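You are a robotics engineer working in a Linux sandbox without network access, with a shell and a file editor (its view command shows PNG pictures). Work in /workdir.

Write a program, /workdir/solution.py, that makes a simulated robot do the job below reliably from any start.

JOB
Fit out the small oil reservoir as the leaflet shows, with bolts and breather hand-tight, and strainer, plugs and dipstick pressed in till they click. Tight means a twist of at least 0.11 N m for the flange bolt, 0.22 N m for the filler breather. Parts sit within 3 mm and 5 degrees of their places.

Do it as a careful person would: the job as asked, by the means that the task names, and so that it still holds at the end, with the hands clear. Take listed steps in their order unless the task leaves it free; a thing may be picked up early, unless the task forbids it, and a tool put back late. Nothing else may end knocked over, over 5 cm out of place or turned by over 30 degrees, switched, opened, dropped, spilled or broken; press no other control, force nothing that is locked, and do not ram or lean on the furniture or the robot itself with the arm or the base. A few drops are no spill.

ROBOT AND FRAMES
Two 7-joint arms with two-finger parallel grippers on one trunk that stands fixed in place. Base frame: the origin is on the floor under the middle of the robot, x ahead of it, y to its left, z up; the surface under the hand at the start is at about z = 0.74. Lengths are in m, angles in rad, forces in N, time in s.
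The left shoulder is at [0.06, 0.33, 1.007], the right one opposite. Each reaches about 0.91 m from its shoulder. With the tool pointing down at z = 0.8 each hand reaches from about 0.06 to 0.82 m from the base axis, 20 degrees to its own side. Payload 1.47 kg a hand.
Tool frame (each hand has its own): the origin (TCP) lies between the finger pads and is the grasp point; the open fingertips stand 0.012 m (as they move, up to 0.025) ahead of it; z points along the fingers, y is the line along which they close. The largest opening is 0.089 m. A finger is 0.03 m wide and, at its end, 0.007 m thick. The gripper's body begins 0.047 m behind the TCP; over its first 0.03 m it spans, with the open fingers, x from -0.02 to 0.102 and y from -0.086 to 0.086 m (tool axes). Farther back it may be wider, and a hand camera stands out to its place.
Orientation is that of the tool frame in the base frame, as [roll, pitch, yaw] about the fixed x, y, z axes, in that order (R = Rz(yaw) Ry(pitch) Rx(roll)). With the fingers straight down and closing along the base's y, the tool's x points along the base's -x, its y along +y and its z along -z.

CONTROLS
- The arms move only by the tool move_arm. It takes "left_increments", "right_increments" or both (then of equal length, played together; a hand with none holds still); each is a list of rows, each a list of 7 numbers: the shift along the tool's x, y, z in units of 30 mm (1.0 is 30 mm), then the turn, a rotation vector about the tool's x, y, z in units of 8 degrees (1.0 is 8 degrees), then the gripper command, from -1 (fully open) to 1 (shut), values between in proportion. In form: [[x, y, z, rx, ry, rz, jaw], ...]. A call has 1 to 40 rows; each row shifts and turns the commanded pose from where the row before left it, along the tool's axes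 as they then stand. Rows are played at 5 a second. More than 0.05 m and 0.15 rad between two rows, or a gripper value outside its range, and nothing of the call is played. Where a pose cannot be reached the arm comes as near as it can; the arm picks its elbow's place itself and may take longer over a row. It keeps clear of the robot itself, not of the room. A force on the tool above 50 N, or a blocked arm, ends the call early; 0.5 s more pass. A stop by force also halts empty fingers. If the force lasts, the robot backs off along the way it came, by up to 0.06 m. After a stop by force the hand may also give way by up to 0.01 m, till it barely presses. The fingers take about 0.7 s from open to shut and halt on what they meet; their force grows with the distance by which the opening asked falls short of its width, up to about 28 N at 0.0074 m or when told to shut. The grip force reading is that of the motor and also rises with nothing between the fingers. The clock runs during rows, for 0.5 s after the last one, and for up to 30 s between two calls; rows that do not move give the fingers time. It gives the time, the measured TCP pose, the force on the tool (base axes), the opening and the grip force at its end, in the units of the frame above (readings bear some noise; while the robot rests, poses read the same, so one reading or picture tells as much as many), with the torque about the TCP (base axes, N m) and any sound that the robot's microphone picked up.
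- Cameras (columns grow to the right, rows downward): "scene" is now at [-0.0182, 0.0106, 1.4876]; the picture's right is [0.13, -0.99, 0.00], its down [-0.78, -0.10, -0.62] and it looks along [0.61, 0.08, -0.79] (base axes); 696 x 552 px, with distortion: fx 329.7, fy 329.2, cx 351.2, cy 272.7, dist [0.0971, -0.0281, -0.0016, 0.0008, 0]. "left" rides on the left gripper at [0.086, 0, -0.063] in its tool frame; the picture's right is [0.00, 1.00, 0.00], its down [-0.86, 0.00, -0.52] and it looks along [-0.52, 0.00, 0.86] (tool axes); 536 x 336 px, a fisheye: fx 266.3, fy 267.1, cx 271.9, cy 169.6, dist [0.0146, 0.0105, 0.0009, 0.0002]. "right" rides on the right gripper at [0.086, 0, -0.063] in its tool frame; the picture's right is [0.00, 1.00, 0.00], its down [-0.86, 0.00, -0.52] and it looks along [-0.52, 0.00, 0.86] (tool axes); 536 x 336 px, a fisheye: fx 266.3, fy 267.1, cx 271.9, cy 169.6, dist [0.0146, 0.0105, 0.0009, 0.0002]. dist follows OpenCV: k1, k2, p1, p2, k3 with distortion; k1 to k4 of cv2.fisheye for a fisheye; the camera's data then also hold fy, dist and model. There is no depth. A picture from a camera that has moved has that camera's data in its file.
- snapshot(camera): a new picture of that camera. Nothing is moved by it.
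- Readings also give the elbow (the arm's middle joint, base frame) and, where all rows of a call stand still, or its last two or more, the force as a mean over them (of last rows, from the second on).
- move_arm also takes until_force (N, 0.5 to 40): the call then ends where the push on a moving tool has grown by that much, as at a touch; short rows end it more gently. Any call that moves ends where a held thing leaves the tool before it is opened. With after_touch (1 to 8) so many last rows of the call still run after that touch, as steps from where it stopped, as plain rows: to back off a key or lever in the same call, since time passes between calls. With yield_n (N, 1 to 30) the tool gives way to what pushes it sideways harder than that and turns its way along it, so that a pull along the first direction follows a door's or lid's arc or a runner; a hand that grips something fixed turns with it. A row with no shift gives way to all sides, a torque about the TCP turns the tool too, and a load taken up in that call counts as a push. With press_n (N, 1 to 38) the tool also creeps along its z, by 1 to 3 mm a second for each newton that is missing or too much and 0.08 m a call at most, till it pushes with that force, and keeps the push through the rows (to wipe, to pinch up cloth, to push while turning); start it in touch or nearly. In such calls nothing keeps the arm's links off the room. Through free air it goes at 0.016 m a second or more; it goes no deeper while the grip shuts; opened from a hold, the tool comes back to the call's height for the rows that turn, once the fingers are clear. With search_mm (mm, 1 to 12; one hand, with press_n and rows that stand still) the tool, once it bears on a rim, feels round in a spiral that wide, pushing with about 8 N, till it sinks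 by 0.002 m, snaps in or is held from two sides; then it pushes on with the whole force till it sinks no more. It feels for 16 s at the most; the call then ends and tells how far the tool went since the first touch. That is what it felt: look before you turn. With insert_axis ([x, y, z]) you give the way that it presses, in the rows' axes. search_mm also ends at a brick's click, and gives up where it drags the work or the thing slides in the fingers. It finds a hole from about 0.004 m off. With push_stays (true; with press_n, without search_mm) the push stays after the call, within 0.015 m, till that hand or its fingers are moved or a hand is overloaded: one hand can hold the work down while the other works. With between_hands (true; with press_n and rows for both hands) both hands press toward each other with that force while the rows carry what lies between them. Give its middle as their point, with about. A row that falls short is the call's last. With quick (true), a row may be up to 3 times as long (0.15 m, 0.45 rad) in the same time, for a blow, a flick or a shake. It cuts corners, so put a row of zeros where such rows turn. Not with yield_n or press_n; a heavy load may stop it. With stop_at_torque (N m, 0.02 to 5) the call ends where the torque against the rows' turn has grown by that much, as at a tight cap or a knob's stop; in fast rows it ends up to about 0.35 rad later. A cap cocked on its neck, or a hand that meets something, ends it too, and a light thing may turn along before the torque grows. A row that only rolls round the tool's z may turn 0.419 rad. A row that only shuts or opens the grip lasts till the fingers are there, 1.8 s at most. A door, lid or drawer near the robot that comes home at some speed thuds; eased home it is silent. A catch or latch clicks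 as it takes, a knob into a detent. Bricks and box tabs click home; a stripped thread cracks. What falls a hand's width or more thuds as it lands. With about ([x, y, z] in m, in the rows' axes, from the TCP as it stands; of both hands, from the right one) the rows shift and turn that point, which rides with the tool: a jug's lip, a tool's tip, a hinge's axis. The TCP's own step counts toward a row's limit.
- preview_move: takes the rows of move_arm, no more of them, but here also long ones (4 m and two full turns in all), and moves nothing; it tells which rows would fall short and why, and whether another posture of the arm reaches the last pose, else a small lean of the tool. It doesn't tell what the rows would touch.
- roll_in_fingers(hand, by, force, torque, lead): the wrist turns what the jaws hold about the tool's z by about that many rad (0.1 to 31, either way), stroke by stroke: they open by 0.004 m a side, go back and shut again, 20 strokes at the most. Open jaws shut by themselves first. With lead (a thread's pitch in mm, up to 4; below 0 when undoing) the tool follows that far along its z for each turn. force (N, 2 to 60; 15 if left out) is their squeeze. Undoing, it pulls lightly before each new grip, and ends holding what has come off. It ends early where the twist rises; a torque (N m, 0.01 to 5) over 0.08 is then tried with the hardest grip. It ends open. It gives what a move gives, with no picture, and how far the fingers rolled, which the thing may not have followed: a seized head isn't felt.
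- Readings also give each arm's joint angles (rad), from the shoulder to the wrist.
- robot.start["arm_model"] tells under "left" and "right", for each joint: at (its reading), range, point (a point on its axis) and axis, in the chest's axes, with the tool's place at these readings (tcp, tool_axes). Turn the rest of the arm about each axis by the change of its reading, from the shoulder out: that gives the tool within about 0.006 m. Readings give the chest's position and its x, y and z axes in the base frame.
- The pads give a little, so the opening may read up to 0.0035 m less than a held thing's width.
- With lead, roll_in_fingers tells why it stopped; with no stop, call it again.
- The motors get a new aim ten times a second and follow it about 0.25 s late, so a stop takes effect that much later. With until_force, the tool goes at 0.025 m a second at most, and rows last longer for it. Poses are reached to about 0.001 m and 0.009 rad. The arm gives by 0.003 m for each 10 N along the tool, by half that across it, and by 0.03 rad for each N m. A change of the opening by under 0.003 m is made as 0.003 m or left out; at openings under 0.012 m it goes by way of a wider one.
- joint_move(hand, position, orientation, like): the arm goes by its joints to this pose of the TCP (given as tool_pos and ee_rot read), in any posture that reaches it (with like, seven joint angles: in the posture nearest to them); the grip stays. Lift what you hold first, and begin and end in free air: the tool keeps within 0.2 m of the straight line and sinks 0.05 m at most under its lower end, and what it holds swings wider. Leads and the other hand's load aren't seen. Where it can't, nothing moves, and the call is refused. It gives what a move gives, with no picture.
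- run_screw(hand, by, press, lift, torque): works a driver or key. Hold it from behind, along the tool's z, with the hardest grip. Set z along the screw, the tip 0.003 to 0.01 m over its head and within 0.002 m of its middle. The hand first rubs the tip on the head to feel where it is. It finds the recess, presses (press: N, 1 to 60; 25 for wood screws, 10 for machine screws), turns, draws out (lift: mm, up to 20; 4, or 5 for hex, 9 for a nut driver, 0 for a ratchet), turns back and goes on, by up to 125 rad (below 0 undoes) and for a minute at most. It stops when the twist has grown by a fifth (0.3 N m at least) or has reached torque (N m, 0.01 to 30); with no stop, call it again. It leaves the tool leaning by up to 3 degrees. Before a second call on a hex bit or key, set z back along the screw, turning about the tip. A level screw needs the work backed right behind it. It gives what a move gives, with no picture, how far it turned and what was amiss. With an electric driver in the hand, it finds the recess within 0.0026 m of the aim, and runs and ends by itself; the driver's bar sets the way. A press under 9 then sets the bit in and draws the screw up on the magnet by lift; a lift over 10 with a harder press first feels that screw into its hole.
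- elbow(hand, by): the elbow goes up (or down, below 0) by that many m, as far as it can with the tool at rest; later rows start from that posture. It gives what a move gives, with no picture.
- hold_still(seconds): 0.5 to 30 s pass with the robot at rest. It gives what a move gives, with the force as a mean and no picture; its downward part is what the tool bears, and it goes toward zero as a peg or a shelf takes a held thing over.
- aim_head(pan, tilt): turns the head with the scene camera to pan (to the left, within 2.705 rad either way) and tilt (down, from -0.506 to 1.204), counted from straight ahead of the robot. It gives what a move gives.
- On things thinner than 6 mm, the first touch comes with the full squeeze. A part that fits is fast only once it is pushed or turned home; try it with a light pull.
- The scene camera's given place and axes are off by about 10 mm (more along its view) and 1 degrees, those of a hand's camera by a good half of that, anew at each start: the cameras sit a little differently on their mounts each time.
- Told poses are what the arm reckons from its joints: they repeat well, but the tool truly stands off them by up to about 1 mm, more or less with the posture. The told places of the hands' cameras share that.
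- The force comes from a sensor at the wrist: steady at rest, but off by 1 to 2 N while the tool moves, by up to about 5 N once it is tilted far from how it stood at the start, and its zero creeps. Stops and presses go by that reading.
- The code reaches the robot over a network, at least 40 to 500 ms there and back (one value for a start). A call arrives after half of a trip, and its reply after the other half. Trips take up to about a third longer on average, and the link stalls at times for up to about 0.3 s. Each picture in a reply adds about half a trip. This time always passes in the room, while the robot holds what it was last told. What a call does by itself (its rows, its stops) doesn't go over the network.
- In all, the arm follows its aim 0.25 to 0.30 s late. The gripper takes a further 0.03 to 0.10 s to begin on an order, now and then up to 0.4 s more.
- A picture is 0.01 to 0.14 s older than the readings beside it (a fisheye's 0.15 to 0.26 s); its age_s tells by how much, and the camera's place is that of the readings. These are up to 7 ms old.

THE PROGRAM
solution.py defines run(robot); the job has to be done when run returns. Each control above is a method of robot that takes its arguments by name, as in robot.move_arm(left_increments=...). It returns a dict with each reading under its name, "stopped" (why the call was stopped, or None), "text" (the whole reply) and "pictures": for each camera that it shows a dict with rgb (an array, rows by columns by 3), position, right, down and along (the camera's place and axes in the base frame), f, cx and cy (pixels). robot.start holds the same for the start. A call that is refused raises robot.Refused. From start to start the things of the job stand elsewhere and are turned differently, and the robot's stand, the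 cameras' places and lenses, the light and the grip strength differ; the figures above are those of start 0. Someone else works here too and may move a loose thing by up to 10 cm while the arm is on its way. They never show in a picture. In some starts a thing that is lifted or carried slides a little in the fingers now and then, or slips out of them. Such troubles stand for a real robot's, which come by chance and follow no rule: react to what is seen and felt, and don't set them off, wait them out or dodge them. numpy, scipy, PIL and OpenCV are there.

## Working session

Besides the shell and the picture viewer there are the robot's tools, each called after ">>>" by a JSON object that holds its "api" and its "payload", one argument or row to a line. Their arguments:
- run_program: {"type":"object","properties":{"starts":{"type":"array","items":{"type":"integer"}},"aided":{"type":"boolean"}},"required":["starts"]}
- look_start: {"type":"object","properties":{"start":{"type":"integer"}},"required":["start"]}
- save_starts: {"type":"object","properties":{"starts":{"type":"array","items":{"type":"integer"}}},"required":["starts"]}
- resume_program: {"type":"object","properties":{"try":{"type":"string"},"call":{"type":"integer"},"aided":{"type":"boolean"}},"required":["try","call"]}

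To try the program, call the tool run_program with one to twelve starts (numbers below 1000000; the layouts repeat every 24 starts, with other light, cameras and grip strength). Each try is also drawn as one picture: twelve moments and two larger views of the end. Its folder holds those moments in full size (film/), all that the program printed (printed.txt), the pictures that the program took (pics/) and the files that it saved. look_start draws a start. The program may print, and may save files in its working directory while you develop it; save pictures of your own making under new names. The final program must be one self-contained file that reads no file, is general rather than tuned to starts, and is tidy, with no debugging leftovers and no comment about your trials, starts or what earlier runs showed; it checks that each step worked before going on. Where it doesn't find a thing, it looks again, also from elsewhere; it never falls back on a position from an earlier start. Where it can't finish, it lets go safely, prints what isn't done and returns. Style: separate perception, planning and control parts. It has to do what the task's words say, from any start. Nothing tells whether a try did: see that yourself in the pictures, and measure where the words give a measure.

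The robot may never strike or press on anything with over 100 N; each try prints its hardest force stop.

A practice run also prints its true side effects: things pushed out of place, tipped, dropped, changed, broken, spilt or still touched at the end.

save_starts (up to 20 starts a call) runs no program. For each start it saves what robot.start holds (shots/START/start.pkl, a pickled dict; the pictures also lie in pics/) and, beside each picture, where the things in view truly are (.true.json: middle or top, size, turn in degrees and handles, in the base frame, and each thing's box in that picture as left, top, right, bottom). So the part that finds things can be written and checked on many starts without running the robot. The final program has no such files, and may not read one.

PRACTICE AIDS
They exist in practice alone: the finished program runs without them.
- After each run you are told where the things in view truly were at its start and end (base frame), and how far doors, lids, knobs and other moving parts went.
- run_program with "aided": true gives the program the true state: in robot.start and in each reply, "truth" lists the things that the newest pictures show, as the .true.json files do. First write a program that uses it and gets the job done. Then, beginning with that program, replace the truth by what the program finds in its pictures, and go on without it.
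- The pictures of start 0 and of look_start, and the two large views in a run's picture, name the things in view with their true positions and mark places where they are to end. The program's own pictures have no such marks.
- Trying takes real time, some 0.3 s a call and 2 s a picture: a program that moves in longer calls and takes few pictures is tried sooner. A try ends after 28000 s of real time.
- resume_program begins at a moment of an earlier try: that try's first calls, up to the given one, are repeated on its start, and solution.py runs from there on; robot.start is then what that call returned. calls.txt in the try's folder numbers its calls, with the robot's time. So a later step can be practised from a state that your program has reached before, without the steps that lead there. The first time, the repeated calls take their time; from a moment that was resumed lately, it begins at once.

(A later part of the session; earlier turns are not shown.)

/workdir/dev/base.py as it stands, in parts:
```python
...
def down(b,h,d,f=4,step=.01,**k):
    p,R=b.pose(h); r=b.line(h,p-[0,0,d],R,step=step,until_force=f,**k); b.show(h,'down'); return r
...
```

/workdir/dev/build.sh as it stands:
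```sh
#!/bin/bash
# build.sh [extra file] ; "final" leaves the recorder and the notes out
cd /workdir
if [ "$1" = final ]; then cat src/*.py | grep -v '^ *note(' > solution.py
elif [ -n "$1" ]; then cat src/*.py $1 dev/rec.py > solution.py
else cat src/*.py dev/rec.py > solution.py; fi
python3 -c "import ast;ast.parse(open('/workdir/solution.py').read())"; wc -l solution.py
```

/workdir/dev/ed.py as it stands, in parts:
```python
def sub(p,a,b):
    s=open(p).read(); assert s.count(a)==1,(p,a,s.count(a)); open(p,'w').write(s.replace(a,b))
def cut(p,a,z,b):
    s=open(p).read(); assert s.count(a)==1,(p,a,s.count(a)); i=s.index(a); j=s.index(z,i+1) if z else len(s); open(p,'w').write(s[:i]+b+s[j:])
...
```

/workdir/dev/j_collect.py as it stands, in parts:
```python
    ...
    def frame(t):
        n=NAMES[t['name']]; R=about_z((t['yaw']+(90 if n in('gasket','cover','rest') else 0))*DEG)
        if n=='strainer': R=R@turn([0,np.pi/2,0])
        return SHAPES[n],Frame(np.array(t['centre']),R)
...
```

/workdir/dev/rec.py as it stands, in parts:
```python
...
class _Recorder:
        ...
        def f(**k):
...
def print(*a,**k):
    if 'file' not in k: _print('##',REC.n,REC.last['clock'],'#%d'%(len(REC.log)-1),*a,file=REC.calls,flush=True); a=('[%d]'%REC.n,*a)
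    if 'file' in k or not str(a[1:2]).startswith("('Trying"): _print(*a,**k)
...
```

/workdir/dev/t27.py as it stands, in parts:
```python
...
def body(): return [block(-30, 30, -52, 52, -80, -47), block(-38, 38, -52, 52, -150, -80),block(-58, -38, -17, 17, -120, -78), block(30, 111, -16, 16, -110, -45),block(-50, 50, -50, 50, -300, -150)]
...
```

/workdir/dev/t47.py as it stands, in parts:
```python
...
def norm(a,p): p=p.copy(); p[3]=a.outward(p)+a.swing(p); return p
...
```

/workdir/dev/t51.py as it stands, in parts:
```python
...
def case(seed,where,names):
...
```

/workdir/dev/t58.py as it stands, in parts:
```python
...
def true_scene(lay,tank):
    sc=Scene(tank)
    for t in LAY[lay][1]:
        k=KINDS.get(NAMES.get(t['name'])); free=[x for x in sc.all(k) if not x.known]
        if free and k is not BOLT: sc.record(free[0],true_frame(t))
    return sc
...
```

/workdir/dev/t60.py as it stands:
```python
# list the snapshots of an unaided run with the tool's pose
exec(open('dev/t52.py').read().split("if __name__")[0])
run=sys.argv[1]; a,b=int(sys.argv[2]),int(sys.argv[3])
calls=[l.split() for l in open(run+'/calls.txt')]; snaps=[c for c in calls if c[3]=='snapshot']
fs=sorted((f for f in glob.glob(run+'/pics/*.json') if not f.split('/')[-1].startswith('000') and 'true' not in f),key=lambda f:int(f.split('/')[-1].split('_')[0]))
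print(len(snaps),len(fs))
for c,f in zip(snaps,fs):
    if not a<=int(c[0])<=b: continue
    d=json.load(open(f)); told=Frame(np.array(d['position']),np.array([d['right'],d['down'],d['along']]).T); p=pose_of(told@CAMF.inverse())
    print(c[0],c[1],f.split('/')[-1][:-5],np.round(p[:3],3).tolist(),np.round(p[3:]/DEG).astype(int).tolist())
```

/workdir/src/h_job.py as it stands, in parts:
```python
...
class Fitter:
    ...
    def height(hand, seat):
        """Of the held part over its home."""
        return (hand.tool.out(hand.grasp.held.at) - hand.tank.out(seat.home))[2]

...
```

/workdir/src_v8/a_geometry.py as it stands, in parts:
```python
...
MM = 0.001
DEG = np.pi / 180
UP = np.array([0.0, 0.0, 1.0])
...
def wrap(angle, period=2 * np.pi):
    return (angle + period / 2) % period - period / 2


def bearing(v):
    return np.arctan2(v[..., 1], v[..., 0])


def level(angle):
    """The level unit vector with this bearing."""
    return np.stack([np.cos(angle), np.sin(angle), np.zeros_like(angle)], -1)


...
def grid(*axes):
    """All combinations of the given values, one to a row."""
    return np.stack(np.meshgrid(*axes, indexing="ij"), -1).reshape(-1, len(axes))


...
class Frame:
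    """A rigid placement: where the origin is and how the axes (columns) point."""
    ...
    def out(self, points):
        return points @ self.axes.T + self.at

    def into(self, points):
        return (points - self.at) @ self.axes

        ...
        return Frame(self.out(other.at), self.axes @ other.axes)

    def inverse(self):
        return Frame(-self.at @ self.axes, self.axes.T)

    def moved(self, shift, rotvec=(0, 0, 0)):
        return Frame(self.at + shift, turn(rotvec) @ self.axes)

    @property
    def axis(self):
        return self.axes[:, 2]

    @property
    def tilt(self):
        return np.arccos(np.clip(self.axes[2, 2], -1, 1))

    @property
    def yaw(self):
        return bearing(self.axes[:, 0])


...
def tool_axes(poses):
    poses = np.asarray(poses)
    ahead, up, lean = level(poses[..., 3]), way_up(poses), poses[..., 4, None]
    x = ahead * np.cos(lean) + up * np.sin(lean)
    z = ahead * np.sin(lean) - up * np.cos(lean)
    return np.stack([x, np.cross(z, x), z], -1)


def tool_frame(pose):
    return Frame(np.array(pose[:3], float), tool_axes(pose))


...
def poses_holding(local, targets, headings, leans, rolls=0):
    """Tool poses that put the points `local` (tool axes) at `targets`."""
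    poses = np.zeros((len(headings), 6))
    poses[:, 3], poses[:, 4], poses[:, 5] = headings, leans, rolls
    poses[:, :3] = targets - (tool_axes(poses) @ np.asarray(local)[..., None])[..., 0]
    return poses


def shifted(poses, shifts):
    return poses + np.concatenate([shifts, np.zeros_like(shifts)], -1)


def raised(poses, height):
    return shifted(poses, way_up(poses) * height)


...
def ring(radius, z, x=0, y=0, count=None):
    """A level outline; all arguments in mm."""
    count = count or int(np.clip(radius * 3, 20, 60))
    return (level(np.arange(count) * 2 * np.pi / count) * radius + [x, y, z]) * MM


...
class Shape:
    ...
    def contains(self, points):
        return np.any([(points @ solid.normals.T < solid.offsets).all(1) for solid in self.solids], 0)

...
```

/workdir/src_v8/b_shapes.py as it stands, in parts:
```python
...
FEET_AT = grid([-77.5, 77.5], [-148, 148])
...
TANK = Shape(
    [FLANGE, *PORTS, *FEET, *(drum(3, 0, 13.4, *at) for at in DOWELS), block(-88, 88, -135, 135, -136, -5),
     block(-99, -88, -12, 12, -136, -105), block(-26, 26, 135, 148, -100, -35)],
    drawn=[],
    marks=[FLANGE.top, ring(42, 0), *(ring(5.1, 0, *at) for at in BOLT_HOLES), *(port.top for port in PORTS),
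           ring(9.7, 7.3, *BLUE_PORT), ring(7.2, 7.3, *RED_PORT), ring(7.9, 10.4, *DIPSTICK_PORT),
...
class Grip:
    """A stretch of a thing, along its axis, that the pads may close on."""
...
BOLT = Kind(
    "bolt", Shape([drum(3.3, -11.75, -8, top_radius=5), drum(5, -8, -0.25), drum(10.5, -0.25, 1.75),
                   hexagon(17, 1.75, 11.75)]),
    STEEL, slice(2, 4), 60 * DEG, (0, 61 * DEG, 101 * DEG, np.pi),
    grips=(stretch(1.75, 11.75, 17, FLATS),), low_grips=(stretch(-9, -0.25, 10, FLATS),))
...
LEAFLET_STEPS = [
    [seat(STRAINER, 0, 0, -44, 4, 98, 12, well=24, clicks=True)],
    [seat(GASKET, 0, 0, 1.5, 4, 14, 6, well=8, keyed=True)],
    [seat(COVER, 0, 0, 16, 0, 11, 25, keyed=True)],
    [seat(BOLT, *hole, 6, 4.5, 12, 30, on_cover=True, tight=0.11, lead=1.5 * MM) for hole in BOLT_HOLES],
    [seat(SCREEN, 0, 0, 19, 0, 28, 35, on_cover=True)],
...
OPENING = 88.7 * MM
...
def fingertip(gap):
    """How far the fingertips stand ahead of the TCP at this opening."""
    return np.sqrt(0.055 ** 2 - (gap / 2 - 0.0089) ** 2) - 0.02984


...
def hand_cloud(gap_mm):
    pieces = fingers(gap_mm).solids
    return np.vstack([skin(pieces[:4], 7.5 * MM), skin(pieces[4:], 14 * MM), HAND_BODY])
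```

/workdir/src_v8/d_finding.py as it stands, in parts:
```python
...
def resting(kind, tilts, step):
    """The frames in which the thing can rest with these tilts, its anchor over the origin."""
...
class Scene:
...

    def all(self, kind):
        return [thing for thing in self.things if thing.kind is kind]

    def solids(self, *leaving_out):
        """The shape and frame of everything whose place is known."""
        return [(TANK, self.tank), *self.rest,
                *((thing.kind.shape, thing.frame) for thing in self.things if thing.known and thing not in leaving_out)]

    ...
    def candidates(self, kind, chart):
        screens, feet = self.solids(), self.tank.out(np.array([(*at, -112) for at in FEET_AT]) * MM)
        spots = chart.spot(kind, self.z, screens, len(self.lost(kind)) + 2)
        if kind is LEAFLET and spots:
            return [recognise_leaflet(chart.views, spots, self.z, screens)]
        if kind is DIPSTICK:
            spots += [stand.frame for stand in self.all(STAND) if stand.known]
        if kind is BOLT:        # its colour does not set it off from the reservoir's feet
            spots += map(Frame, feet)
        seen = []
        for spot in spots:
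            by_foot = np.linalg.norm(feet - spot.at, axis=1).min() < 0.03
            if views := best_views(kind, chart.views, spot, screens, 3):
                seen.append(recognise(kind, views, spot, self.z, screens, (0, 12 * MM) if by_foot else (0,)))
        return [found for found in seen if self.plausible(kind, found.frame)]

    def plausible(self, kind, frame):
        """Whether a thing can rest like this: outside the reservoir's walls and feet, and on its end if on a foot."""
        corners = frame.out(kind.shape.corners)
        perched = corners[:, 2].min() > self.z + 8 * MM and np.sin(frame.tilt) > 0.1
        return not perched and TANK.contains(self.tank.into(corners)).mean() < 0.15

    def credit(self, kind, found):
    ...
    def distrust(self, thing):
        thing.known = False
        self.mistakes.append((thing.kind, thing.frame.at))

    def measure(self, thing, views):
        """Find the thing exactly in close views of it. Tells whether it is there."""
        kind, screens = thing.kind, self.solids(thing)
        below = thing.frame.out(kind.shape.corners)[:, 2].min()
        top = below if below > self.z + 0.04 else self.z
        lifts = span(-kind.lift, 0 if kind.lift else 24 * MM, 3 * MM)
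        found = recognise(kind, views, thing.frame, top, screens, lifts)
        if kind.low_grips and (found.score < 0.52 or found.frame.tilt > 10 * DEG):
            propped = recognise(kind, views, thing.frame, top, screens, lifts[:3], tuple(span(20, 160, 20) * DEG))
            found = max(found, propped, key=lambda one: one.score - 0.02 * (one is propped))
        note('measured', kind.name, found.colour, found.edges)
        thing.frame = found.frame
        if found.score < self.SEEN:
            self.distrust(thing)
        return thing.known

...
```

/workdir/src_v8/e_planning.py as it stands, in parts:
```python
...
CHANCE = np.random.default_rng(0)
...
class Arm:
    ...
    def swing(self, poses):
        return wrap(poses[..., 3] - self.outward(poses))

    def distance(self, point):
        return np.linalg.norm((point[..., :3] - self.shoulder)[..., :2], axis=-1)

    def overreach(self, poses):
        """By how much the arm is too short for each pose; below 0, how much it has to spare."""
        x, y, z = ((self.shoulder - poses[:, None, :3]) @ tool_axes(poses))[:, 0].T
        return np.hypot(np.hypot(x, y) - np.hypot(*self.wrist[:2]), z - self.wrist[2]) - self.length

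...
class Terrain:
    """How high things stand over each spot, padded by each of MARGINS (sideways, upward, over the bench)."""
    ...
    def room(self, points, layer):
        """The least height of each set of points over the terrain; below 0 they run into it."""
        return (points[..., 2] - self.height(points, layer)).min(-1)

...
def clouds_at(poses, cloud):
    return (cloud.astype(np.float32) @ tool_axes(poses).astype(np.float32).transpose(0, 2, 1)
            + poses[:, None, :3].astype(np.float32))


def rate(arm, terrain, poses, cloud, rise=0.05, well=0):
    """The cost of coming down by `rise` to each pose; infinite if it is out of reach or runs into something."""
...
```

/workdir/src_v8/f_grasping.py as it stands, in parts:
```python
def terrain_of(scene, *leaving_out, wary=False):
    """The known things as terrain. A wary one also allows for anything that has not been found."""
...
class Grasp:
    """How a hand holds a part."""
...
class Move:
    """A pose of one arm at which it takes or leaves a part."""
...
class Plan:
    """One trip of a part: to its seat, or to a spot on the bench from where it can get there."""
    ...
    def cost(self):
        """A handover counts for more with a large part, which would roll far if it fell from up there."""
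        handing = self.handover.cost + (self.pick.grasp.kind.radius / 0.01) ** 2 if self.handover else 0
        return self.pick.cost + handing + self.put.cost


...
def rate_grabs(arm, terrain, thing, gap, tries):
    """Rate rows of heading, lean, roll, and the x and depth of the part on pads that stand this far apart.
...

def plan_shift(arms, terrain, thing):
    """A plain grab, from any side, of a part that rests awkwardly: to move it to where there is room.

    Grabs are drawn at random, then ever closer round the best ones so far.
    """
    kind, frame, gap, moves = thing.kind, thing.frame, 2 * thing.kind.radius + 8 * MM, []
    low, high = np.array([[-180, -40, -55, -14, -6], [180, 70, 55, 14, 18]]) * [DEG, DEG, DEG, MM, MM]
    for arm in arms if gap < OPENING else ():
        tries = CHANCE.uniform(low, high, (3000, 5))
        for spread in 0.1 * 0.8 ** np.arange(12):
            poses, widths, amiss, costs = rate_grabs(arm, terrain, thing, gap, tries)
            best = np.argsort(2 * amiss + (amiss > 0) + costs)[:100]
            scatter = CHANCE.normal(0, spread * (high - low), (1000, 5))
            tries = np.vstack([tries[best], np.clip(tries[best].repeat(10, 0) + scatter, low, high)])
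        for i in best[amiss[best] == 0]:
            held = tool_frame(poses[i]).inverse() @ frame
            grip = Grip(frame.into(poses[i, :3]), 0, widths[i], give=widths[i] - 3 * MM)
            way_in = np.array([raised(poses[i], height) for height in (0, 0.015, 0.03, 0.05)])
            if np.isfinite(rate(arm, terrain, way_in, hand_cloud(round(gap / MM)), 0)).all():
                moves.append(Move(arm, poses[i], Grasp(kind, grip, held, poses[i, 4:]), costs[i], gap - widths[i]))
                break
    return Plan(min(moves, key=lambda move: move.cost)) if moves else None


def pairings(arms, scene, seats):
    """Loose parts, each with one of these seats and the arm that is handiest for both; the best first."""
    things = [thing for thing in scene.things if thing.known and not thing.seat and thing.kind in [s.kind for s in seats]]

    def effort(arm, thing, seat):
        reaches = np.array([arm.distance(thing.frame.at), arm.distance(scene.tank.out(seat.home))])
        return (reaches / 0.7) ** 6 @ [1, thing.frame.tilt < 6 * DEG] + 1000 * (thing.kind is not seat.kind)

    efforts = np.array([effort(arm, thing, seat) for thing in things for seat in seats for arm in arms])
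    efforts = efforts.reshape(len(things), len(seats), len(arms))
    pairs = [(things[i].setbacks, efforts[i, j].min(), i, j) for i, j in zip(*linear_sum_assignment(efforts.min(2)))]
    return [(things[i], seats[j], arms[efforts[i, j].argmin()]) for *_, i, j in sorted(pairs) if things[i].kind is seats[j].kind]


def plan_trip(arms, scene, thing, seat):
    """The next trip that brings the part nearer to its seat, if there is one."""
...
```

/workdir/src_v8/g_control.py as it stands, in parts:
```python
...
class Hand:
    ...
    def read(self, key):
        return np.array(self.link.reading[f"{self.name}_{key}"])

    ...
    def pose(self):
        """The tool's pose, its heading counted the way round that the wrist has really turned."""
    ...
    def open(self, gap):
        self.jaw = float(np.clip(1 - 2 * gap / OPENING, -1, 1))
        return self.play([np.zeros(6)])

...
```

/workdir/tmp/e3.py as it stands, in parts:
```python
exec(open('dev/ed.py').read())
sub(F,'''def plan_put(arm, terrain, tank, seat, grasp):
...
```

```bash
cd /workdir && cat > dev/j_state.py <<'E'

def run(robot):
    print(robot.start.get('stops so far'),robot.start.get('stopped'))
E
dev/build.sh dev/j_state.py; cat dev/t51.py; cat dev/t47.py; cat tmp/o1.txt | tail -8; OMP_NUM_THREADS=1 python3 dev/t60.py runs/035_start331 100 900 | sed 's/, /,/g; s/_right/r/; s/_left/l/' | awk '{print $1,$4}' | tr '\n' ';'
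```

```text
2491 solution.py
# planning coverage for parts that fell beside or on the reservoir
import sys
args=sys.argv[1:]; sys.argv=sys.argv[:1]
exec(open('dev/t47.py').read())
def case(seed,where,names):
    rng=np.random.default_rng(seed)
    lay=rng.integers(24); sc=true_scene(lay); kind=KN[names[rng.integers(len(names))]]
    for stp in LEAFLET_STEPS:
        if any(s.kind is kind for s in stp): seats=[s for s in stp if s.kind is kind]; break
        for s in stp:
            t=[t for t in sc.all(s.kind) if not t.seat][0]; t.frame=sc.tank@Frame(s.home); t.seat=s; t.known=True
    T=[t for t in sc.all(kind) if t.known]; th=T[rng.integers(len(T))]; ter=terrain_of(sc,th)
    for _ in range(2000):
        tilt=kind.tilts[rng.integers(1,len(kind.tilts))] if len(kind.tilts)>1 and (rng.random()<.85 or kind in(DIPSTICK,BOLT)) else 0
        F=resting(replace(kind,lift=0),[tilt],7*DEG); f=F[rng.integers(len(F))]
        p=sc.tank.out(np.r_[rng.uniform(-1,1,2)*([.088,.135]+np.array(0 if where=='top' else kind.radius+.035)),0])
        h=ter.height(f.moved(np.r_[p[:2],0]).out(kind.shape.surface),0)
        if where=='top' and np.ptp(h)<.001 and h.min()>sc.z+.1: f=f.moved(np.r_[p[:2],h.max()-.0008]); break
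        if where!='top' and (h<sc.z+.002).all(): f=f.moved(np.r_[p[:2],sc.z]); break
    else: return None
    th.frame=f; return lay,sc,th,seats[rng.integers(len(seats))]
NAMES_=['strainer','bolt','bolt','bolt','bolt','screen','breather','blue plug','red plug','dipstick','gasket','cover']
if __name__=='__main__' and len(args)>2:
  for seed in range(int(args[0]),int(args[0])+int(args[1])):
    c=case(seed,args[2],args[3:] or NAMES_)
    if not c: continue
    lay,sc,th,s=c; f=th.frame; t0=time.time(); O=[]
    for k in range(3):
        o,fr=trip(sc,th,s,min(arms,key=lambda a:a.distance(th.frame.at))); O.append(o)
        if fr is None or 'seat' in o: break
        th.frame=fr
    print('ok ' if 'seat' in O[-1] else 'BAD',seed,lay,th.kind.name,np.round(sc.tank.into(f.at)[:2]*1e3),np.round(f.at[:2],3),'tilt %d az %d'%(f.tilt/DEG,bearing(f.axis)/DEG),'%.0fs'%(time.time()-t0),' > '.join(O),flush=True)
# plan whole jobs on true layouts and check the routes
exec(open('dev/lib.py').read())
cv2.setNumThreads(1)
LAY=pickle.load(open('tmp/layouts.pkl','rb'))
st=pickle.load(open('/workdir/shots/0/start.pkl','rb')); arms=[Arm(n,st) for n in('left','right')]
def home(a): return np.r_[a.shoulder[:2]+[0.2,0.22*a.side],1.1,a.side*48*DEG,0,0]
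def true_scene(lay):
    (at,yaw),T=LAY[lay]; sc=Scene(Frame(at,about_z(yaw)))
    for t in T:
        k=KINDS.get(NAMES.get(t['name'])); free=[x for x in sc.all(k) if not x.known]
        if free: sc.record(free[0],true_frame(t))
    return sc
def norm(a,p): p=p.copy(); p[3]=a.outward(p)+a.swing(p); return p
def misses(a,ter,p,q,cloud):
    R=plan_route(a,ter,norm(a,p),q,cloud); n=sum(int(np.isinf(a.solve(r)[1]).sum()) for r in R)
    return ('!%d'%n if n else '')+('^' if len(R[0])>2 or len(R[2])>2 else '')
def trip(sc,th,seat_,arm):
    o=''; ter=terrain_of(sc); p=home(arm); eyes=[]
    for _ in range(2):
        v=plan_view(arm,ter,p,th.frame.out(th.kind.anchor),.16,35*DEG,eyes,terrain_of(sc,th))
        if v is None: o+='noview '; continue
        o+=misses(arm,ter,p,v,hand_cloud(89)); p=v; eyes.append(tool_frame(v).out(CAMERA_AT))
    pl=plan_trip(arms,sc,th,seat_)
    if pl is None: return o+'NONE',None
    m=pl.pick; a=m.arm; ter2=terrain_of(sc,th)
    o+='%s%d(%.1f)'%(a.name[0],round(m.pose[4]/DEG),m.cost)+misses(a,ter,p if a is arm else home(a),raised(m.pose,.05),hand_cloud(round((m.grasp.grip.width+m.slack)/MM)))
    p=raised(m.pose,.1 if th.kind is DIPSTICK else .04); g=m.grasp; cl=lambda g:np.vstack([hand_cloud(round(g.grip.width/MM)),g.load])
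    if pl.handover:
        h=pl.handover; o+=' H%.1f@%.2f y%.2f h%.2f l%d/%d'%(h.cost,ter.inset(h.giving[None,:3])[0],h.giving[1],h.giving[2]-.74,h.giving[4]/DEG,h.taking[4]/DEG)+misses(a,ter2,p,backed(h.giving,APPROACH),cl(g)); a=pl.put.arm; g=h.grasp; p=backed(h.taking,APPROACH); o+=misses(a,ter2,home(a),p,hand_cloud(50))
    if pl.seat is seat_:
        o+=' seat%d(%.1f)'%(round(pl.put.pose[4]/DEG),pl.put.cost)+misses(a,ter2,p,raised(pl.put.pose,seat_.clear+.012),cl(g)); return o,sc.tank@Frame(seat_.home)
    q=pl.put.pose if pl.put else plan_set_down(a,sc,ter2,g,p[:3])
    if q is None: return o+' NOSETDOWN',None
    return o+(' spot%d(%.1f)@%.2f,%.2f'%(round(q[4]/DEG),pl.put.cost,ter.inset(q[None,:3])[0],np.linalg.norm((q-m.pose)[:2])) if pl.put else ' SHIFT')+misses(a,ter2,p,raised(q,.02),cl(g)),tool_frame(q)@g.held
if __name__=='__main__' and len(sys.argv)>1:
  for lay in map(int,sys.argv[1:]):
    sc=true_scene(lay); line=[]; t0=time.time()
    for stp in LEAFLET_STEPS:
        for _ in range(3*len(stp)):
            seats=[s for s in stp if not any(t.seat is s for t in sc.things)]
            ch=pairings(arms,sc,seats) if seats else []
            if not ch: break
            th,s,arm=ch[0]; o,fr=trip(sc,th,s,arm)
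            if any(w in o for w in('!','^','NO','SHIFT','spot','noview','H')) or float(o.split('(')[1][:3])>1.5: line.append(th.kind.name+' '+o)
            if fr is None: th.known=False; continue
            th.frame=fr
            if 'seat' in o: th.seat=s
    print(lay,'%.0fs'%(time.time()-t0),'left %d'%sum(1 for t in sc.things if not t.seat and t.kind.grips),' | '.join(line),flush=True)
330 857 861 0 [  2.3  -2.3 -12.6] 0 0.57 0.34 True False
330 998 1002 0 [-4.1  1.1 -7.9] 134 0.48 0.40 True True
330 1133 1136 0 [ -0.3  -0.  -10.9] 21 0.55 0.37 True False
330 1245 1248 0 [ -0.6  -0.9 -12.9] 18 0.61 0.38 True False
330 1248 1252 0 [  0.7   2.4 -14.2] 61 0.45 0.35 False False
330 1570 1574 1 [ -2.9  -0.5 -12.9] 180 0.76 0.32 True True
330 1654 1657 0 [  0.1  -0.3 -13.7] 0 0.64 0.37 True False
330 1833 1836 0 [ -3.4   0.8 -11.7] 0 0.43 0.33 False False
88 ;108 [0.471,-0.011,0.993];111 [0.471,-0.01,0.889];126 [0.49,-0.233,0.86];128 [0.488,-0.228,0.861];135 [0.49,-0.227,0.883];142 [0.468,-0.008,0.995];154 [0.495,0.263,0.864];156 [0.477,0.283,0.864];159 [0.427,0.279,0.827];169 [0.418,-0.009,0.924];177 [0.473,-0.027,0.986];181 [0.293,0.083,0.851];183 [0.297,0.087,0.85];190 [0.305,0.092,0.822];200 [0.469,-0.01,0.934];211 [0.484,-0.02,0.989];218 [0.535,-0.436,0.831];220 [0.539,-0.437,0.83];223 [0.539,-0.436,0.83];231 [0.419,-0.056,0.934];240 [0.417,-0.059,0.962];244 [0.42,-0.056,0.945];302 [0.391,-0.462,0.831];304 [0.391,-0.467,0.831];307 [0.393,-0.465,0.831];317 [0.421,0.036,0.935];325 [0.418,0.034,0.962];328 [0.419,0.038,0.947];363 [0.563,-0.321,0.831];365 [0.575,-0.314,0.832];369 [0.575,-0.313,0.831];378 [0.521,0.035,0.935];386 [0.522,0.033,0.962];390 [0.521,0.038,0.946];421 [0.665,-0.089,0.832];423 [0.667,-0.086,0.832];426 [0.668,-0.09,0.831];435 [0.521,-0.057,0.935];443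 [0.518,-0.059,0.962];446 [0.521,-0.056,0.947];487 [0.272,-0.058,0.833];489 [0.268,-0.06,0.833];493 [0.271,-0.057,0.847];502 [0.47,-0.01,0.973];510 [0.469,-0.012,0.968];514 [0.263,-0.287,0.847];516 [0.259,-0.302,0.846];520 [0.251,-0.292,0.84];528 [0.474,-0.008,0.973];535 [0.469,-0.012,1.001];539 [0.47,-0.01,0.974];571 [0.335,0.036,0.922];574 [0.334,-0.019,0.825];577 [0.336,-0.017,0.827];586 [0.413,-0.108,0.934];598 [0.325,-0.074,0.824];600 [0.333,-0.08,0.868];607 [0.333,-0.074,0.828];617 [0.506,-0.106,0.934];630 [0.592,-0.253,0.926];632 [0.59,-0.253,0.925];635 [0.593,-0.253,0.927];646 [0.472,0.094,1.024];649 [0.471,0.094,0.93];651 [0.471,0.094,1.025];654 [0.47,0.093,0.93];
```

>>> {"api": "resume_program", "payload": {
  "try": "035_start331",
  "call": 153
}}

```text
start 331: the program ran to its end; ended at 369 s after 0 calls; force stops 0; side effects: none; picture: runs/040_start331/film.png
truly, at the start (base frame, m): cork gasket middle [0.478, 0.266, 0.755], turned -105.0 degrees; cover plate middle [0.307, 0.093, 0.753], turned 5.0 degrees; filler screen middle [0.269, -0.058, 0.758], turned -125.0 degrees; suction strainer middle [0.312, 0.329, 0.761], turned 167.0 degrees; flange bolt middle [0.668, -0.089, 0.752], turned 64.0 degrees; flange bolt middle [0.539, -0.435, 0.752], turned 75.0 degrees; flange bolt middle [0.393, -0.465, 0.752], turned -136.0 degrees; flange bolt middle [0.575, -0.311, 0.752], turned 162.0 degrees; filler breather middle [0.248, -0.29, 0.763], turned -137.0 degrees; red port plug middle [0.35, -0.018, 0.752], turned 108.0 degrees; blue port plug middle [0.341, -0.08, 0.752], turned -64.0 degrees; dipstick middle [0.592, -0.252, 0.808], turned -87.0 degrees; bolt holder middle [0.35, -0.305, 0.751], turned -90.0 degrees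; dipstick stand middle [0.592, -0.252, 0.79], turned -87.0 degrees; gasket rest middle [0.478, 0.266, 0.747], turned -105.0 degrees
truly, at the end (base frame, m): cork gasket middle [0.478, 0.266, 0.755], turned -105.0 degrees; cover plate middle [0.307, 0.093, 0.753], turned 5.0 degrees; filler screen middle [0.269, -0.058, 0.758], turned -125.0 degrees; suction strainer middle [0.47, -0.01, 0.832], turned 90.0 degrees; flange bolt middle [0.668, -0.089, 0.752], turned 64.0 degrees; flange bolt middle [0.539, -0.435, 0.752], turned 75.0 degrees; flange bolt middle [0.393, -0.465, 0.752], turned -136.0 degrees; flange bolt middle [0.575, -0.311, 0.752], turned 162.0 degrees; filler breather middle [0.248, -0.29, 0.763], turned -137.0 degrees; red port plug middle [0.35, -0.018, 0.752], turned 108.0 degrees; blue port plug middle [0.341, -0.08, 0.752], turned -64.0 degrees; dipstick middle [0.592, -0.252, 0.808], turned -87.0 degrees; gasket rest middle [0.478, 0.266, 0.747], turned -105.0 degrees; leaflet middle [0.788, 0.259, 0.873], turned -79.0 degrees; bolt holder middle [0.35, -0.305, 0.751], turned -90.0 degrees
[0] None None
[0] cpu 0 pictures 0
```

```bash
cd /workdir && awk 'NR>=231 && NR<=362 {printf "%d:%.1f%s ", $1, $2-t, ($4=="move_arm"?"":substr($4,1,1)); } {t=$2}' runs/035_start331/calls.txt; echo; grep -n "strokes" runs/036_start331/trace.txt | head -2
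```

```text
231:0.1s 232:1.2 233:1.1 234:2.0 235:1.1 236:2.0 237:1.4 238:1.1 239:1.3 240:0.1s 241:2.0 242:3.0 243:1.1 244:0.0s 245:3.6 246:1.0 247:1.1 248:6.0 249:1.4 250:3.3 251:1.0 252:1.0 253:1.0 254:5.5 255:1.4 256:3.3 257:1.0 258:1.0 259:5.4 260:1.5 261:3.2 262:1.1 263:1.2 264:5.5 265:1.4 266:3.3 267:1.0 268:1.0 269:1.3 270:8.6 271:2.0 272:1.5 273:3.2 274:1.0 275:1.1 276:1.2 277:9.0 278:1.9 279:1.4 280:3.2 281:1.1 282:1.0 283:1.0 284:1.1 285:8.6 286:1.8 287:1.5 288:3.2 289:1.0 290:1.0 291:1.3 292:5.6 293:1.0 294:1.0 295:1.1 296:1.0 297:1.0 298:2.1 299:1.4 300:3.5 301:1.2 302:0.1s 303:3.9 304:0.1s 305:6.4 306:2.9 307:0.0s 308:1.5 309:4.8 310:1.1 311:1.0 312:1.0 313:2.1 314:1.0 315:5.0 316:1.9 317:0.0s 318:1.3 319:2.1 320:1.0 321:2.0 322:1.3 323:1.1 324:1.2 325:0.1s 326:1.7 327:4.3 328:0.1s 329:3.5 330:1.0 331:1.1 332:6.8 333:1.0 334:3.2 335:1.1 336:1.0 337:5.4 338:1.5 339:3.8 340:1.0 341:1.1 342:1.0 343:6.8 344:1.5 345:3.8 346:1.0 347:1.1 348:1.0 349:1.0 350:6.8 351:1.5 352:3.2 353:1.0 354:1.3 355:8.6 356:1.6 357:1.0 358:1.0 359:2.0 360:1.5 361:3.3 362:1.2 
273:## 236 553.7 #48 strokes right 0.0 [0.0, 0.0, 29.4] 4.189
349:## 296 684.9 #55 strokes right 0.0 [0.0, 0.0, 29.4] 4.189
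```

>>> {"api": "resume_program", "payload": {
  "try": "035_start331",
  "call": 299
}}

```text
start 331: the program ran to its end; ended at 674 s after 0 calls; force stops 0; side effects: none; picture: runs/041_start331/film.png
truly, at the start (base frame, m): cork gasket middle [0.478, 0.266, 0.755], turned -105.0 degrees; cover plate middle [0.307, 0.093, 0.753], turned 5.0 degrees; filler screen middle [0.269, -0.058, 0.758], turned -125.0 degrees; suction strainer middle [0.312, 0.329, 0.761], turned 167.0 degrees; flange bolt middle [0.668, -0.089, 0.752], turned 64.0 degrees; flange bolt middle [0.539, -0.435, 0.752], turned 75.0 degrees; flange bolt middle [0.393, -0.465, 0.752], turned -136.0 degrees; flange bolt middle [0.575, -0.311, 0.752], turned 162.0 degrees; filler breather middle [0.248, -0.29, 0.763], turned -137.0 degrees; red port plug middle [0.35, -0.018, 0.752], turned 108.0 degrees; blue port plug middle [0.341, -0.08, 0.752], turned -64.0 degrees; dipstick middle [0.592, -0.252, 0.808], turned -87.0 degrees; bolt holder middle [0.35, -0.305, 0.751], turned -90.0 degrees; dipstick stand middle [0.592, -0.252, 0.79], turned -87.0 degrees; gasket rest middle [0.478, 0.266, 0.747], turned -105.0 degrees
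truly, at the end (base frame, m): cork gasket middle [0.461, -0.004, 0.892], turned -93.0 degrees; cover plate middle [0.47, -0.015, 0.905], turned -90.0 degrees; filler screen middle [0.269, -0.058, 0.758], turned -125.0 degrees; flange bolt middle [0.668, -0.089, 0.752], turned 64.0 degrees; flange bolt middle [0.407, -0.085, 0.882], turned -132.0 degrees; flange bolt middle [0.393, -0.465, 0.752], turned -136.0 degrees; flange bolt middle [0.575, -0.311, 0.752], turned 162.0 degrees; filler breather middle [0.248, -0.29, 0.763], turned -137.0 degrees; red port plug middle [0.35, -0.018, 0.752], turned 108.0 degrees; blue port plug middle [0.341, -0.08, 0.752], turned -64.0 degrees; dipstick middle [0.592, -0.252, 0.808], turned -87.0 degrees; dipstick stand middle [0.592, -0.252, 0.79], turned -87.0 degrees; bolt holder middle [0.35, -0.305, 0.751], turned -90.0 degrees; gasket rest middle [0.478, 0.266, 0.747], turned -106.0 degrees
[0] None None
[0] cpu 0 pictures 0
```

```bash
cd /workdir && cat dev/ed.py && python3 - <<'E'
exec(open('dev/ed.py').read())
s=open(D).read()
if 'def feet' not in s:
    sub(D,'''    def all(self, kind):
''','''    @property
    def feet(self):
        """The heads of the bolts that hold the reservoir down."""
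        return self.tank.out(np.array([(*at, -128) for at in FEET_AT]) * MM)

    def all(self, kind):
''')
    sub(D,'''        screens, feet = self.solids(), self.tank.out(np.array([(*at, -112) for at in FEET_AT]) * MM)
''','''        screens, feet = self.solids(), self.feet + UP * 16 * MM
''')
    sub(D,'''        return not perched and TANK.contains(self.tank.into(corners)).mean() < 0.15
''','''        fixed = np.linalg.norm(self.feet - frame.at, axis=1).min() < 13 * MM
        return not perched and not fixed and TANK.contains(self.tank.into(corners)).mean() < 0.15
''')
    sub(D,'''        if found.score < self.SEEN:
            self.distrust(thing)''','''        if found.score < self.SEEN or not self.plausible(kind, found.frame):
            self.distrust(thing)''')
E
diff src/d_finding.py src_v8/d_finding.py; sed -n 1,260p src/a_geometry.py | grep -n "def \|^class " 
```

```text
def sub(p,a,b):
    s=open(p).read(); assert s.count(a)==1,(p,a,s.count(a)); open(p,'w').write(s.replace(a,b))
def cut(p,a,z,b):
    s=open(p).read(); assert s.count(a)==1,(p,a,s.count(a)); i=s.index(a); j=s.index(z,i+1) if z else len(s); open(p,'w').write(s[:i]+b+s[j:])
A,B,C,D,E_,F,G,H=['/workdir/src/'+n+'.py' for n in 'a_geometry b_shapes c_perception d_finding e_planning f_grasping g_control h_job'.split()]
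R='/workdir/dev/rec.py'
237,241d236
<     @property
<     def feet(self):
<         """The heads of the bolts that hold the reservoir down."""
<         return self.tank.out(np.array([(*at, -128) for at in FEET_AT]) * MM)
< 
265c260
<         screens, feet = self.solids(), self.feet + UP * 16 * MM
---
>         screens, feet = self.solids(), self.tank.out(np.array([(*at, -112) for at in FEET_AT]) * MM)
284,285c279
<         fixed = np.linalg.norm(self.feet - frame.at, axis=1).min() < 13 * MM
<         return not perched and not fixed and TANK.contains(self.tank.into(corners)).mean() < 0.15
---
>         return not perched and TANK.contains(self.tank.into(corners)).mean() < 0.15
315c309
<         if found.score < self.SEEN or not self.plausible(kind, found.frame):
---
>         if found.score < self.SEEN:
24:class Trouble(Exception):
32:def unit(v):
36:def wrap(angle, period=2 * np.pi):
40:def bearing(v):
44:def level(angle):
49:def turn(rotvec):
53:def rotvec_of(matrix):
57:def about_z(angle):
61:def grid(*axes):
66:def span(low, high, step):
72:class Frame:
77:    def out(self, points):
80:    def into(self, points):
83:    def __matmul__(self, other):
86:    def inverse(self):
89:    def moved(self, shift, rotvec=(0, 0, 0)):
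93:    def axis(self):
97:    def tilt(self):
101:    def yaw(self):
108:def way_up(poses):
114:def tool_axes(poses):
122:def tool_frame(pose):
126:def pose_of(frame):
133:def poses_holding(local, targets, headings, leans, rolls=0):
141:def shifted(poses, shifts):
145:def raised(poses, height):
149:def backed(poses, distance):
154:class Solid:
157:    def __init__(self, bottom, top, round_=False):
164:    def hides(self, points, eye):
173:    def edges(self):
178:    def faces(self):
185:    def flanks(self, eye):
197:def ring(radius, z, x=0, y=0, count=None):
203:def drum(radius, z0, z1, x=0, y=0, top_radius=None):
208:def hexagon(across_flats, z0, z1):
213:def block(x0, x1, y0, y1, z0, z1):
217:def sample_lines(starts, ends, step):
227:class Shape:
230:    def __init__(self, solids, marks=(), drawn=None, step=2 * MM):
240:    def surface(self):
245:    def contains(self, points):
248:    def hides(self, points, eye):
251:    def outline(self, eye):
```

```bash
cd /workdir && export OMP_NUM_THREADS=1; (timeout 480 python3 dev/t51.py 1000 60 side bolt bolt "red plug" "blue plug" screen > tmp/o1.txt 2>&1 &) ; timeout 480 python3 dev/t51.py 2000 60 side bolt bolt "red plug" "blue plug" screen > tmp/o2.txt 2>&1; cat tmp/o1.txt tmp/o2.txt | cut -c1-3 | sort | uniq -c; cat tmp/o1.txt tmp/o2.txt | grep BAD | cut -c1-150
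```

```text
     12 BAD
     43 ok 
BAD 1003 7 bolt [130.  78.] [0.751 0.118] tilt 101 az -138 11s NONE
BAD 1011 6 bolt [-102.  -33.] [0.469 0.156] tilt 101 az -138 11s NONE
BAD 1012 17 bolt [131.  72.] [0.801 0.012] tilt 180 az 0 20s NONE
BAD 1021 4 bolt [127.   6.] [ 0.747 -0.003] tilt 101 az -90 8s NONE
BAD 2000 5 red plug [106. -18.] [ 0.726 -0.078] tilt 97 az 6 11s NONE
BAD 2001 0 red plug [124. -25.] [0.744 0.066] tilt 97 az 166 13s NONE
BAD 2004 17 blue plug [116.  12.] [ 0.786 -0.049] tilt 61 az -110 14s NONE
BAD 2013 11 bolt [110. -28.] [ 0.779 -0.037] tilt 180 az 0 19s NONE
BAD 2016 5 screen [115.   2.] [ 0.735 -0.058] tilt 0 az 0 40s NONE
BAD 2017 10 screen [121.  77.] [0.741 0.117] tilt 79 az -117 22s NONE
BAD 2023 11 bolt [ 105. -132.] [ 0.775 -0.141] tilt 101 az 83 11s NONE
BAD 2025 10 screen [131. -28.] [0.751 0.012] tilt 79 az 166 23s NONE
```

```bash
cd /workdir && sed -n 104,152p src/a_geometry.py && python3 - <<'E'
exec(open('dev/ed.py').read())
cut(F,'def plan_shift(','def pairings(','''def home_in(low, high, judge):
    """Draw rows at random between these bounds, then ever closer round the best ones so far.

    `judge` tells how much is amiss with each row, and its cost. Returns the flawless rows, the cheapest first.
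    """
    tries = CHANCE.uniform(low, high, (3000, len(low)))
    for spread in 0.1 * 0.8 ** np.arange(12):
        amiss, costs = judge(tries)
        order = np.argsort(2 * amiss + (amiss > 0) + costs)[:100]
        best, scatter = tries[order], CHANCE.normal(0, spread * (high - low), (1000, len(low)))
        tries = np.vstack([best, np.clip(best.repeat(10, 0) + scatter, low, high)])
    return best[amiss[order] == 0]


def can_reach(arm, terrain, pose, gap):
    """Whether the hand, opened this far, can come straight down to this pose."""
    way_in = np.array([raised(pose, height) for height in (0, 0.015, 0.03, 0.05)])
    return np.isfinite(rate(arm, terrain, way_in, hand_cloud(round(gap / MM)), 0)).all()


def plan_shift(arms, terrain, thing):
    """A plain grab, from any side, of a part that rests awkwardly: to move it to where there is room."""
    kind, frame, gap, moves = thing.kind, thing.frame, 2 * thing.kind.radius + 8 * MM, []
    low, high = np.array([[-180, -40, -55, -14, -6], [180, 70, 55, 14, 18]]) * [DEG, DEG, DEG, MM, MM]
    for arm in arms if gap < OPENING else ():
        for row in home_in(low, high, lambda tries: rate_grabs(arm, terrain, thing, gap, tries)[2:]):
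            (pose,), (width,), _, (cost,) = rate_grabs(arm, terrain, thing, gap, row[None])
            if can_reach(arm, terrain, pose, gap):
                grip = Grip(frame.into(pose[:3]), 0, width, give=width - 3 * MM)
                moves.append(Move(arm, pose, Grasp(kind, grip, tool_frame(pose).inverse() @ frame, pose[4:]), cost, gap - width))
                break
    return Plan(min(moves, key=lambda move: move.cost)) if moves else None


@dataclass
class Nudge:
    """A level push with the shut fingertips, from a pose beside a part."""
    arm: Arm
    start: np.ndarray
    end: np.ndarray
    shift: np.ndarray       # of the part
    cost: float


def rate_nudges(arm, terrain, thing, tries):
    """Rate rows of heading, lean, roll, the push's bearing and length, and its start behind and over the part's middle.

    Returns the poses at its start and end, the part's shift, how much is amiss with each, and their costs.
    """
    body, (headings, leans, rolls, ways, lengths, behind, over) = thing.frame.out(thing.kind.shape.corners), tries.T
    tips, ways = grid([-15 * MM, 15 * MM], [-7 * MM, 7 * MM], [fingertip(0)]), level(ways)
    heights = tool_axes(np.c_[0 * ways, tries[:, :3]])[:, 2] @ tips.T
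    lowest = np.exp(-heights / (2 * MM))
    starts = poses_holding(lowest @ tips / lowest.sum(1, keepdims=True),
                           thing.frame.at - ways * behind[:, None] + UP * over[:, None], headings, leans, rolls)
    ends, shifts = shifted(starts, ways * (lengths + behind - thing.kind.radius)[:, None]), ways * lengths[:, None]
    hand, ahead = clouds_at(starts, hand_cloud(0)), np.float32(ends - starts)[:, None, :3]
    on_it = (np.linalg.norm((hand - thing.frame.at)[..., :2], axis=2) < thing.kind.radius + 4 * MM) & (hand[..., 2] < body[:, 2].max())
    swept = np.concatenate([hand + share * ahead for share in (0, 0.5, 1)], 1)
    path = np.concatenate([body[::4] + UP * 3 * MM + share * shifts[:, None] for share in (0.3, 0.6, 1)], 1)
    hits, near, blocked = ((points[..., 2] < terrain.height(points, layer)).sum(1) for points, layer in
                           ((swept, Terrain.TIGHT), (swept, Terrain.SNUG), (path, Terrain.TIGHT)))
    beyond = np.maximum(arm.overreach(starts), arm.overreach(ends))
    amiss = np.maximum([hits / 8, on_it.sum(1) / 4, blocked / 4, (beyond + 8 * MM) / (4 * MM),
                        (np.abs(arm.swing(starts)) - arm.MAX_SWING) / (5 * DEG)], 0).sum(0)
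    spots = thing.frame.at + shifts
    around = spots[:, None] + np.vstack([ring(radius, 0, count=16) for radius in (25, 45, 65, 85)])
    costs = (0.3 * np.abs(leans) + 0.3 * np.abs(rolls) + 0.01 * near + 100 * over + 8 * arm.distance(spots)
             + 60 * (terrain.height(around, Terrain.WIDE) - terrain.bench).mean(1))
    return starts, ends, shifts, amiss, costs


def plan_nudge(arms, terrain, thing):
    """A push that brings a part which the fingers cannot get round to where there is more room."""
    low, high = np.array([[-180, -40, -55, -200, 25, 10, -7], [180, 70, 55, 200, 70, 45, 2]]) * ([DEG] * 4 + [MM] * 3)
    nudges = []
    for arm in arms:
        for row in home_in(low, high, lambda tries: rate_nudges(arm, terrain, thing, tries)[3:]):
            (start,), (end,), (shift,), _, (cost,) = rate_nudges(arm, terrain, thing, row[None])
            if all(can_reach(arm, terrain, pose, 0) for pose in np.linspace(start, end, 8)):
                nudges.append(Nudge(arm, start, end, shift, cost))
                break
    return min(nudges, key=lambda nudge: nudge.cost, default=None)


''')
E
cat > dev/t62.py <<'E'
# nudges for parts without a grasp
import sys
A_=sys.argv[1:]; sys.argv=sys.argv[:1]
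exec(open('dev/t51.py').read().split("if __name__=='__main__' and len(args)")[0])
def case330():
    sc=true_scene(18); seats=LEAFLET_STEPS[3]
    for s in [*LEAFLET_STEPS[0],*LEAFLET_STEPS[1],*LEAFLET_STEPS[2]]:
        t=sc.all(s.kind)[0]; t.frame=sc.tank@Frame(s.home); t.seat=s
    th=min(sc.all(BOLT),key=lambda t:np.linalg.norm(t.frame.at-[.429,-.162,.75]))
    F=[f for f in resting(BOLT,[101*DEG],5*DEG) if abs(wrap(bearing(f.axis)+103*DEG))<.05]
    th.frame=Frame(np.array([.489,-.161,sc.z+F[0].at[2]]),F[0].axes); return 18,sc,th,seats[0]
for seed in map(int,A_):
    lay,sc,th,s=case(seed,'side',['bolt','bolt','red plug','blue plug','screen']) if seed else case330()
    O=[]
    for k in range(3):
        t0=time.time(); n=plan_nudge(arms,terrain_of(sc,th),th)
        if not n: O.append('no nudge %.0fs'%(time.time()-t0)); break
        th.frame=th.frame.moved(n.shift); O.append('%s %s by %s %.0fs'%(n.arm.name[0],np.round(n.start[3:]/DEG),np.round(n.shift[:2]*1e3),time.time()-t0))
        if plan_trip(arms,sc,th,s): O.append('OK'); break
    print(seed,th.kind.name,' > '.join(O),flush=True)
E
export OMP_NUM_THREADS=1; (timeout 540 python3 dev/t62.py 0 1003 1011 1012 1021 2000 > tmp/o1.txt 2>&1 &) ; timeout 540 python3 dev/t62.py 2001 2004 2013 2016 2017 2023 2025 > tmp/o2.txt 2>&1; sleep 20; cat tmp/o1.txt tmp/o2.txt
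```

```text
# A tool pose is [x, y, z, heading, lean, roll]. The heading is the bearing of the camera's side of
# the hand; with a lean above 0 the fingers point that way. Without roll the jaws close along a level line.

def way_up(poses):
    """Upward as nearly as can be between the jaws."""
    roll = poses[..., 5, None]
    return UP * np.cos(roll) + level(poses[..., 3] - np.pi / 2) * np.sin(roll)


def tool_axes(poses):
    poses = np.asarray(poses)
    ahead, up, lean = level(poses[..., 3]), way_up(poses), poses[..., 4, None]
    x = ahead * np.cos(lean) + up * np.sin(lean)
    z = ahead * np.sin(lean) - up * np.cos(lean)
    return np.stack([x, np.cross(z, x), z], -1)


def tool_frame(pose):
    return Frame(np.array(pose[:3], float), tool_axes(pose))


def pose_of(frame):
    across = frame.axes[:, 1]
    heading = wrap(bearing(across) + np.pi / 2)
    lean = np.arctan2(frame.axis @ level(heading), -frame.axis @ np.cross(across, level(heading)))
    return np.r_[frame.at, heading, lean, -np.arcsin(across[2])]


def poses_holding(local, targets, headings, leans, rolls=0):
    """Tool poses that put the points `local` (tool axes) at `targets`."""
    poses = np.zeros((len(headings), 6))
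    poses[:, 3], poses[:, 4], poses[:, 5] = headings, leans, rolls
    poses[:, :3] = targets - (tool_axes(poses) @ np.asarray(local)[..., None])[..., 0]
    return poses


def shifted(poses, shifts):
    return poses + np.concatenate([shifts, np.zeros_like(shifts)], -1)


def raised(poses, height):
    return shifted(poses, way_up(poses) * height)


def backed(poses, distance):
    """The poses drawn back along the fingers."""
    return shifted(poses, -tool_axes(poses)[..., 2] * distance)

0 bolt r [ 24. -30.  51.] by [-27.  -5.] 9s > no nudge 7s
1003 bolt no nudge 9s
1011 bolt no nudge 9s
1012 bolt no nudge 9s
1021 bolt no nudge 8s
2000 red plug no nudge 9s
2001 red plug no nudge 8s
2004 blue plug no nudge 8s
2013 bolt no nudge 11s
2016 screen no nudge 9s
2017 screen no nudge 8s
2023 bolt r [21. 25. 51.] by [13. 26.] 8s > r [10. 17. 55.] by [14. 30.] 5s > no nudge 5s
2025 screen no nudge 5s
```

```bash
cd /workdir && cp src/f_grasping.py tmp/f_nudge.py && python3 - <<'E'
exec(open('dev/ed.py').read())
cut(F,'def rate_nudges(','def pairings(','''def rate_nudges(arm, terrain, thing, tries):
    """Rate rows of heading, lean, roll, the pull's bearing and length, and the x and y of the part's top on the fingertips.

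    Returns the poses at its start and end, the part's shift, how much is amiss with each, and their costs.
    """
    body, (headings, leans, rolls, ways, lengths, x, y) = thing.frame.out(thing.kind.shape.corners), tries.T
    tips, shifts = grid([-15 * MM, 15 * MM], [-7 * MM, 7 * MM], [fingertip(0)]), level(ways) * lengths[:, None]
    lowest = np.exp(-tool_axes(np.c_[0 * shifts, tries[:, :3]])[:, 2] @ tips.T / (2 * MM))
    top = np.r_[thing.frame.at[:2], body[:, 2].max() - 2 * MM]
    starts = poses_holding(lowest @ tips / lowest.sum(1, keepdims=True), top + np.c_[x, y, 0 * x], headings, leans, rolls)
    ends = shifted(starts, shifts)
    hand = clouds_at(starts, hand_cloud(0))
    swept, path = (np.concatenate([points + share * np.float32(shifts[:, None]) for share in shares], 1)
                   for points, shares in ((hand, (0, 0.5, 1)), (body[::4] + UP * 3 * MM, (0.3, 0.6, 1))))
    hits, near, blocked = ((points[..., 2] < terrain.height(points, layer)).sum(1) for points, layer in
                           ((swept, Terrain.TIGHT), (swept, Terrain.SNUG), (path, Terrain.TIGHT)))
    beyond = np.maximum(arm.overreach(starts), arm.overreach(ends))
    amiss = np.maximum([hits / 8, blocked / 4, (beyond + 8 * MM) / (4 * MM),
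                        (np.abs(arm.swing(starts)) - arm.MAX_SWING) / (5 * DEG)], 0).sum(0)
    spots = thing.frame.at + shifts
    around = spots[:, None] + np.vstack([ring(radius, 0, count=16) for radius in (25, 45, 65, 85)])
    costs = (0.3 * np.abs(leans) + 0.3 * np.abs(rolls) + 0.01 * near + 100 * np.hypot(x, y) + 2 * arm.distance(spots)
             + 60 * (terrain.height(around, Terrain.WIDE) - terrain.bench).mean(1))
    return starts, ends, shifts, amiss, costs


def plan_nudge(arms, terrain, thing):
    """A push that brings a part which the fingers cannot get round to where there is more room."""
    low, high = np.array([[-180, -40, -55, -200, 15, -5, -5], [180, 70, 55, 200, 70, 5, 5]]) * ([DEG] * 4 + [MM] * 3)
    nudges = []
    for arm in arms:
        for row in home_in(low, high, lambda tries: rate_nudges(arm, terrain, thing, tries)[3:]):
            (start,), (end,), (shift,), _, (cost,) = rate_nudges(arm, terrain, thing, row[None])
            if all(can_reach(arm, terrain, pose, 0) for pose in np.linspace(start, end, 8)):
                nudges.append(Nudge(arm, start, end, shift, cost))
                break
    return min(nudges, key=lambda nudge: nudge.cost, default=None)


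''')
E
export OMP_NUM_THREADS=1; (timeout 540 python3 dev/t62.py 0 1003 1011 1012 1021 2000 > tmp/o1.txt 2>&1 &) ; timeout 540 python3 dev/t62.py 2001 2004 2013 2016 2017 2023 2025 > tmp/o2.txt 2>&1; sleep 20; cat tmp/o1.txt tmp/o2.txt
```

```text
0 bolt r [39. -7. 54.] by [ 35. -52.] 7s > OK
1003 bolt l [143. -25.  34.] by [-1. 70.] 6s > OK
1011 bolt l [ 81. -24. -46.] by [-70.   1.] 6s > OK
1012 bolt no nudge 6s
1021 bolt no nudge 8s
2000 red plug no nudge 7s
2001 red plug no nudge 6s
2004 blue plug no nudge 6s
2013 bolt no nudge 7s
2016 screen no nudge 7s
2017 screen l [147. -21.  41.] by [-8. 53.] 7s > l [ 16.  12. -53.] by [-18.  67.] 6s > OK
2023 bolt r [ 2. 10. 42.] by [ 23. -43.] 6s > OK
2025 screen no nudge 5s
```

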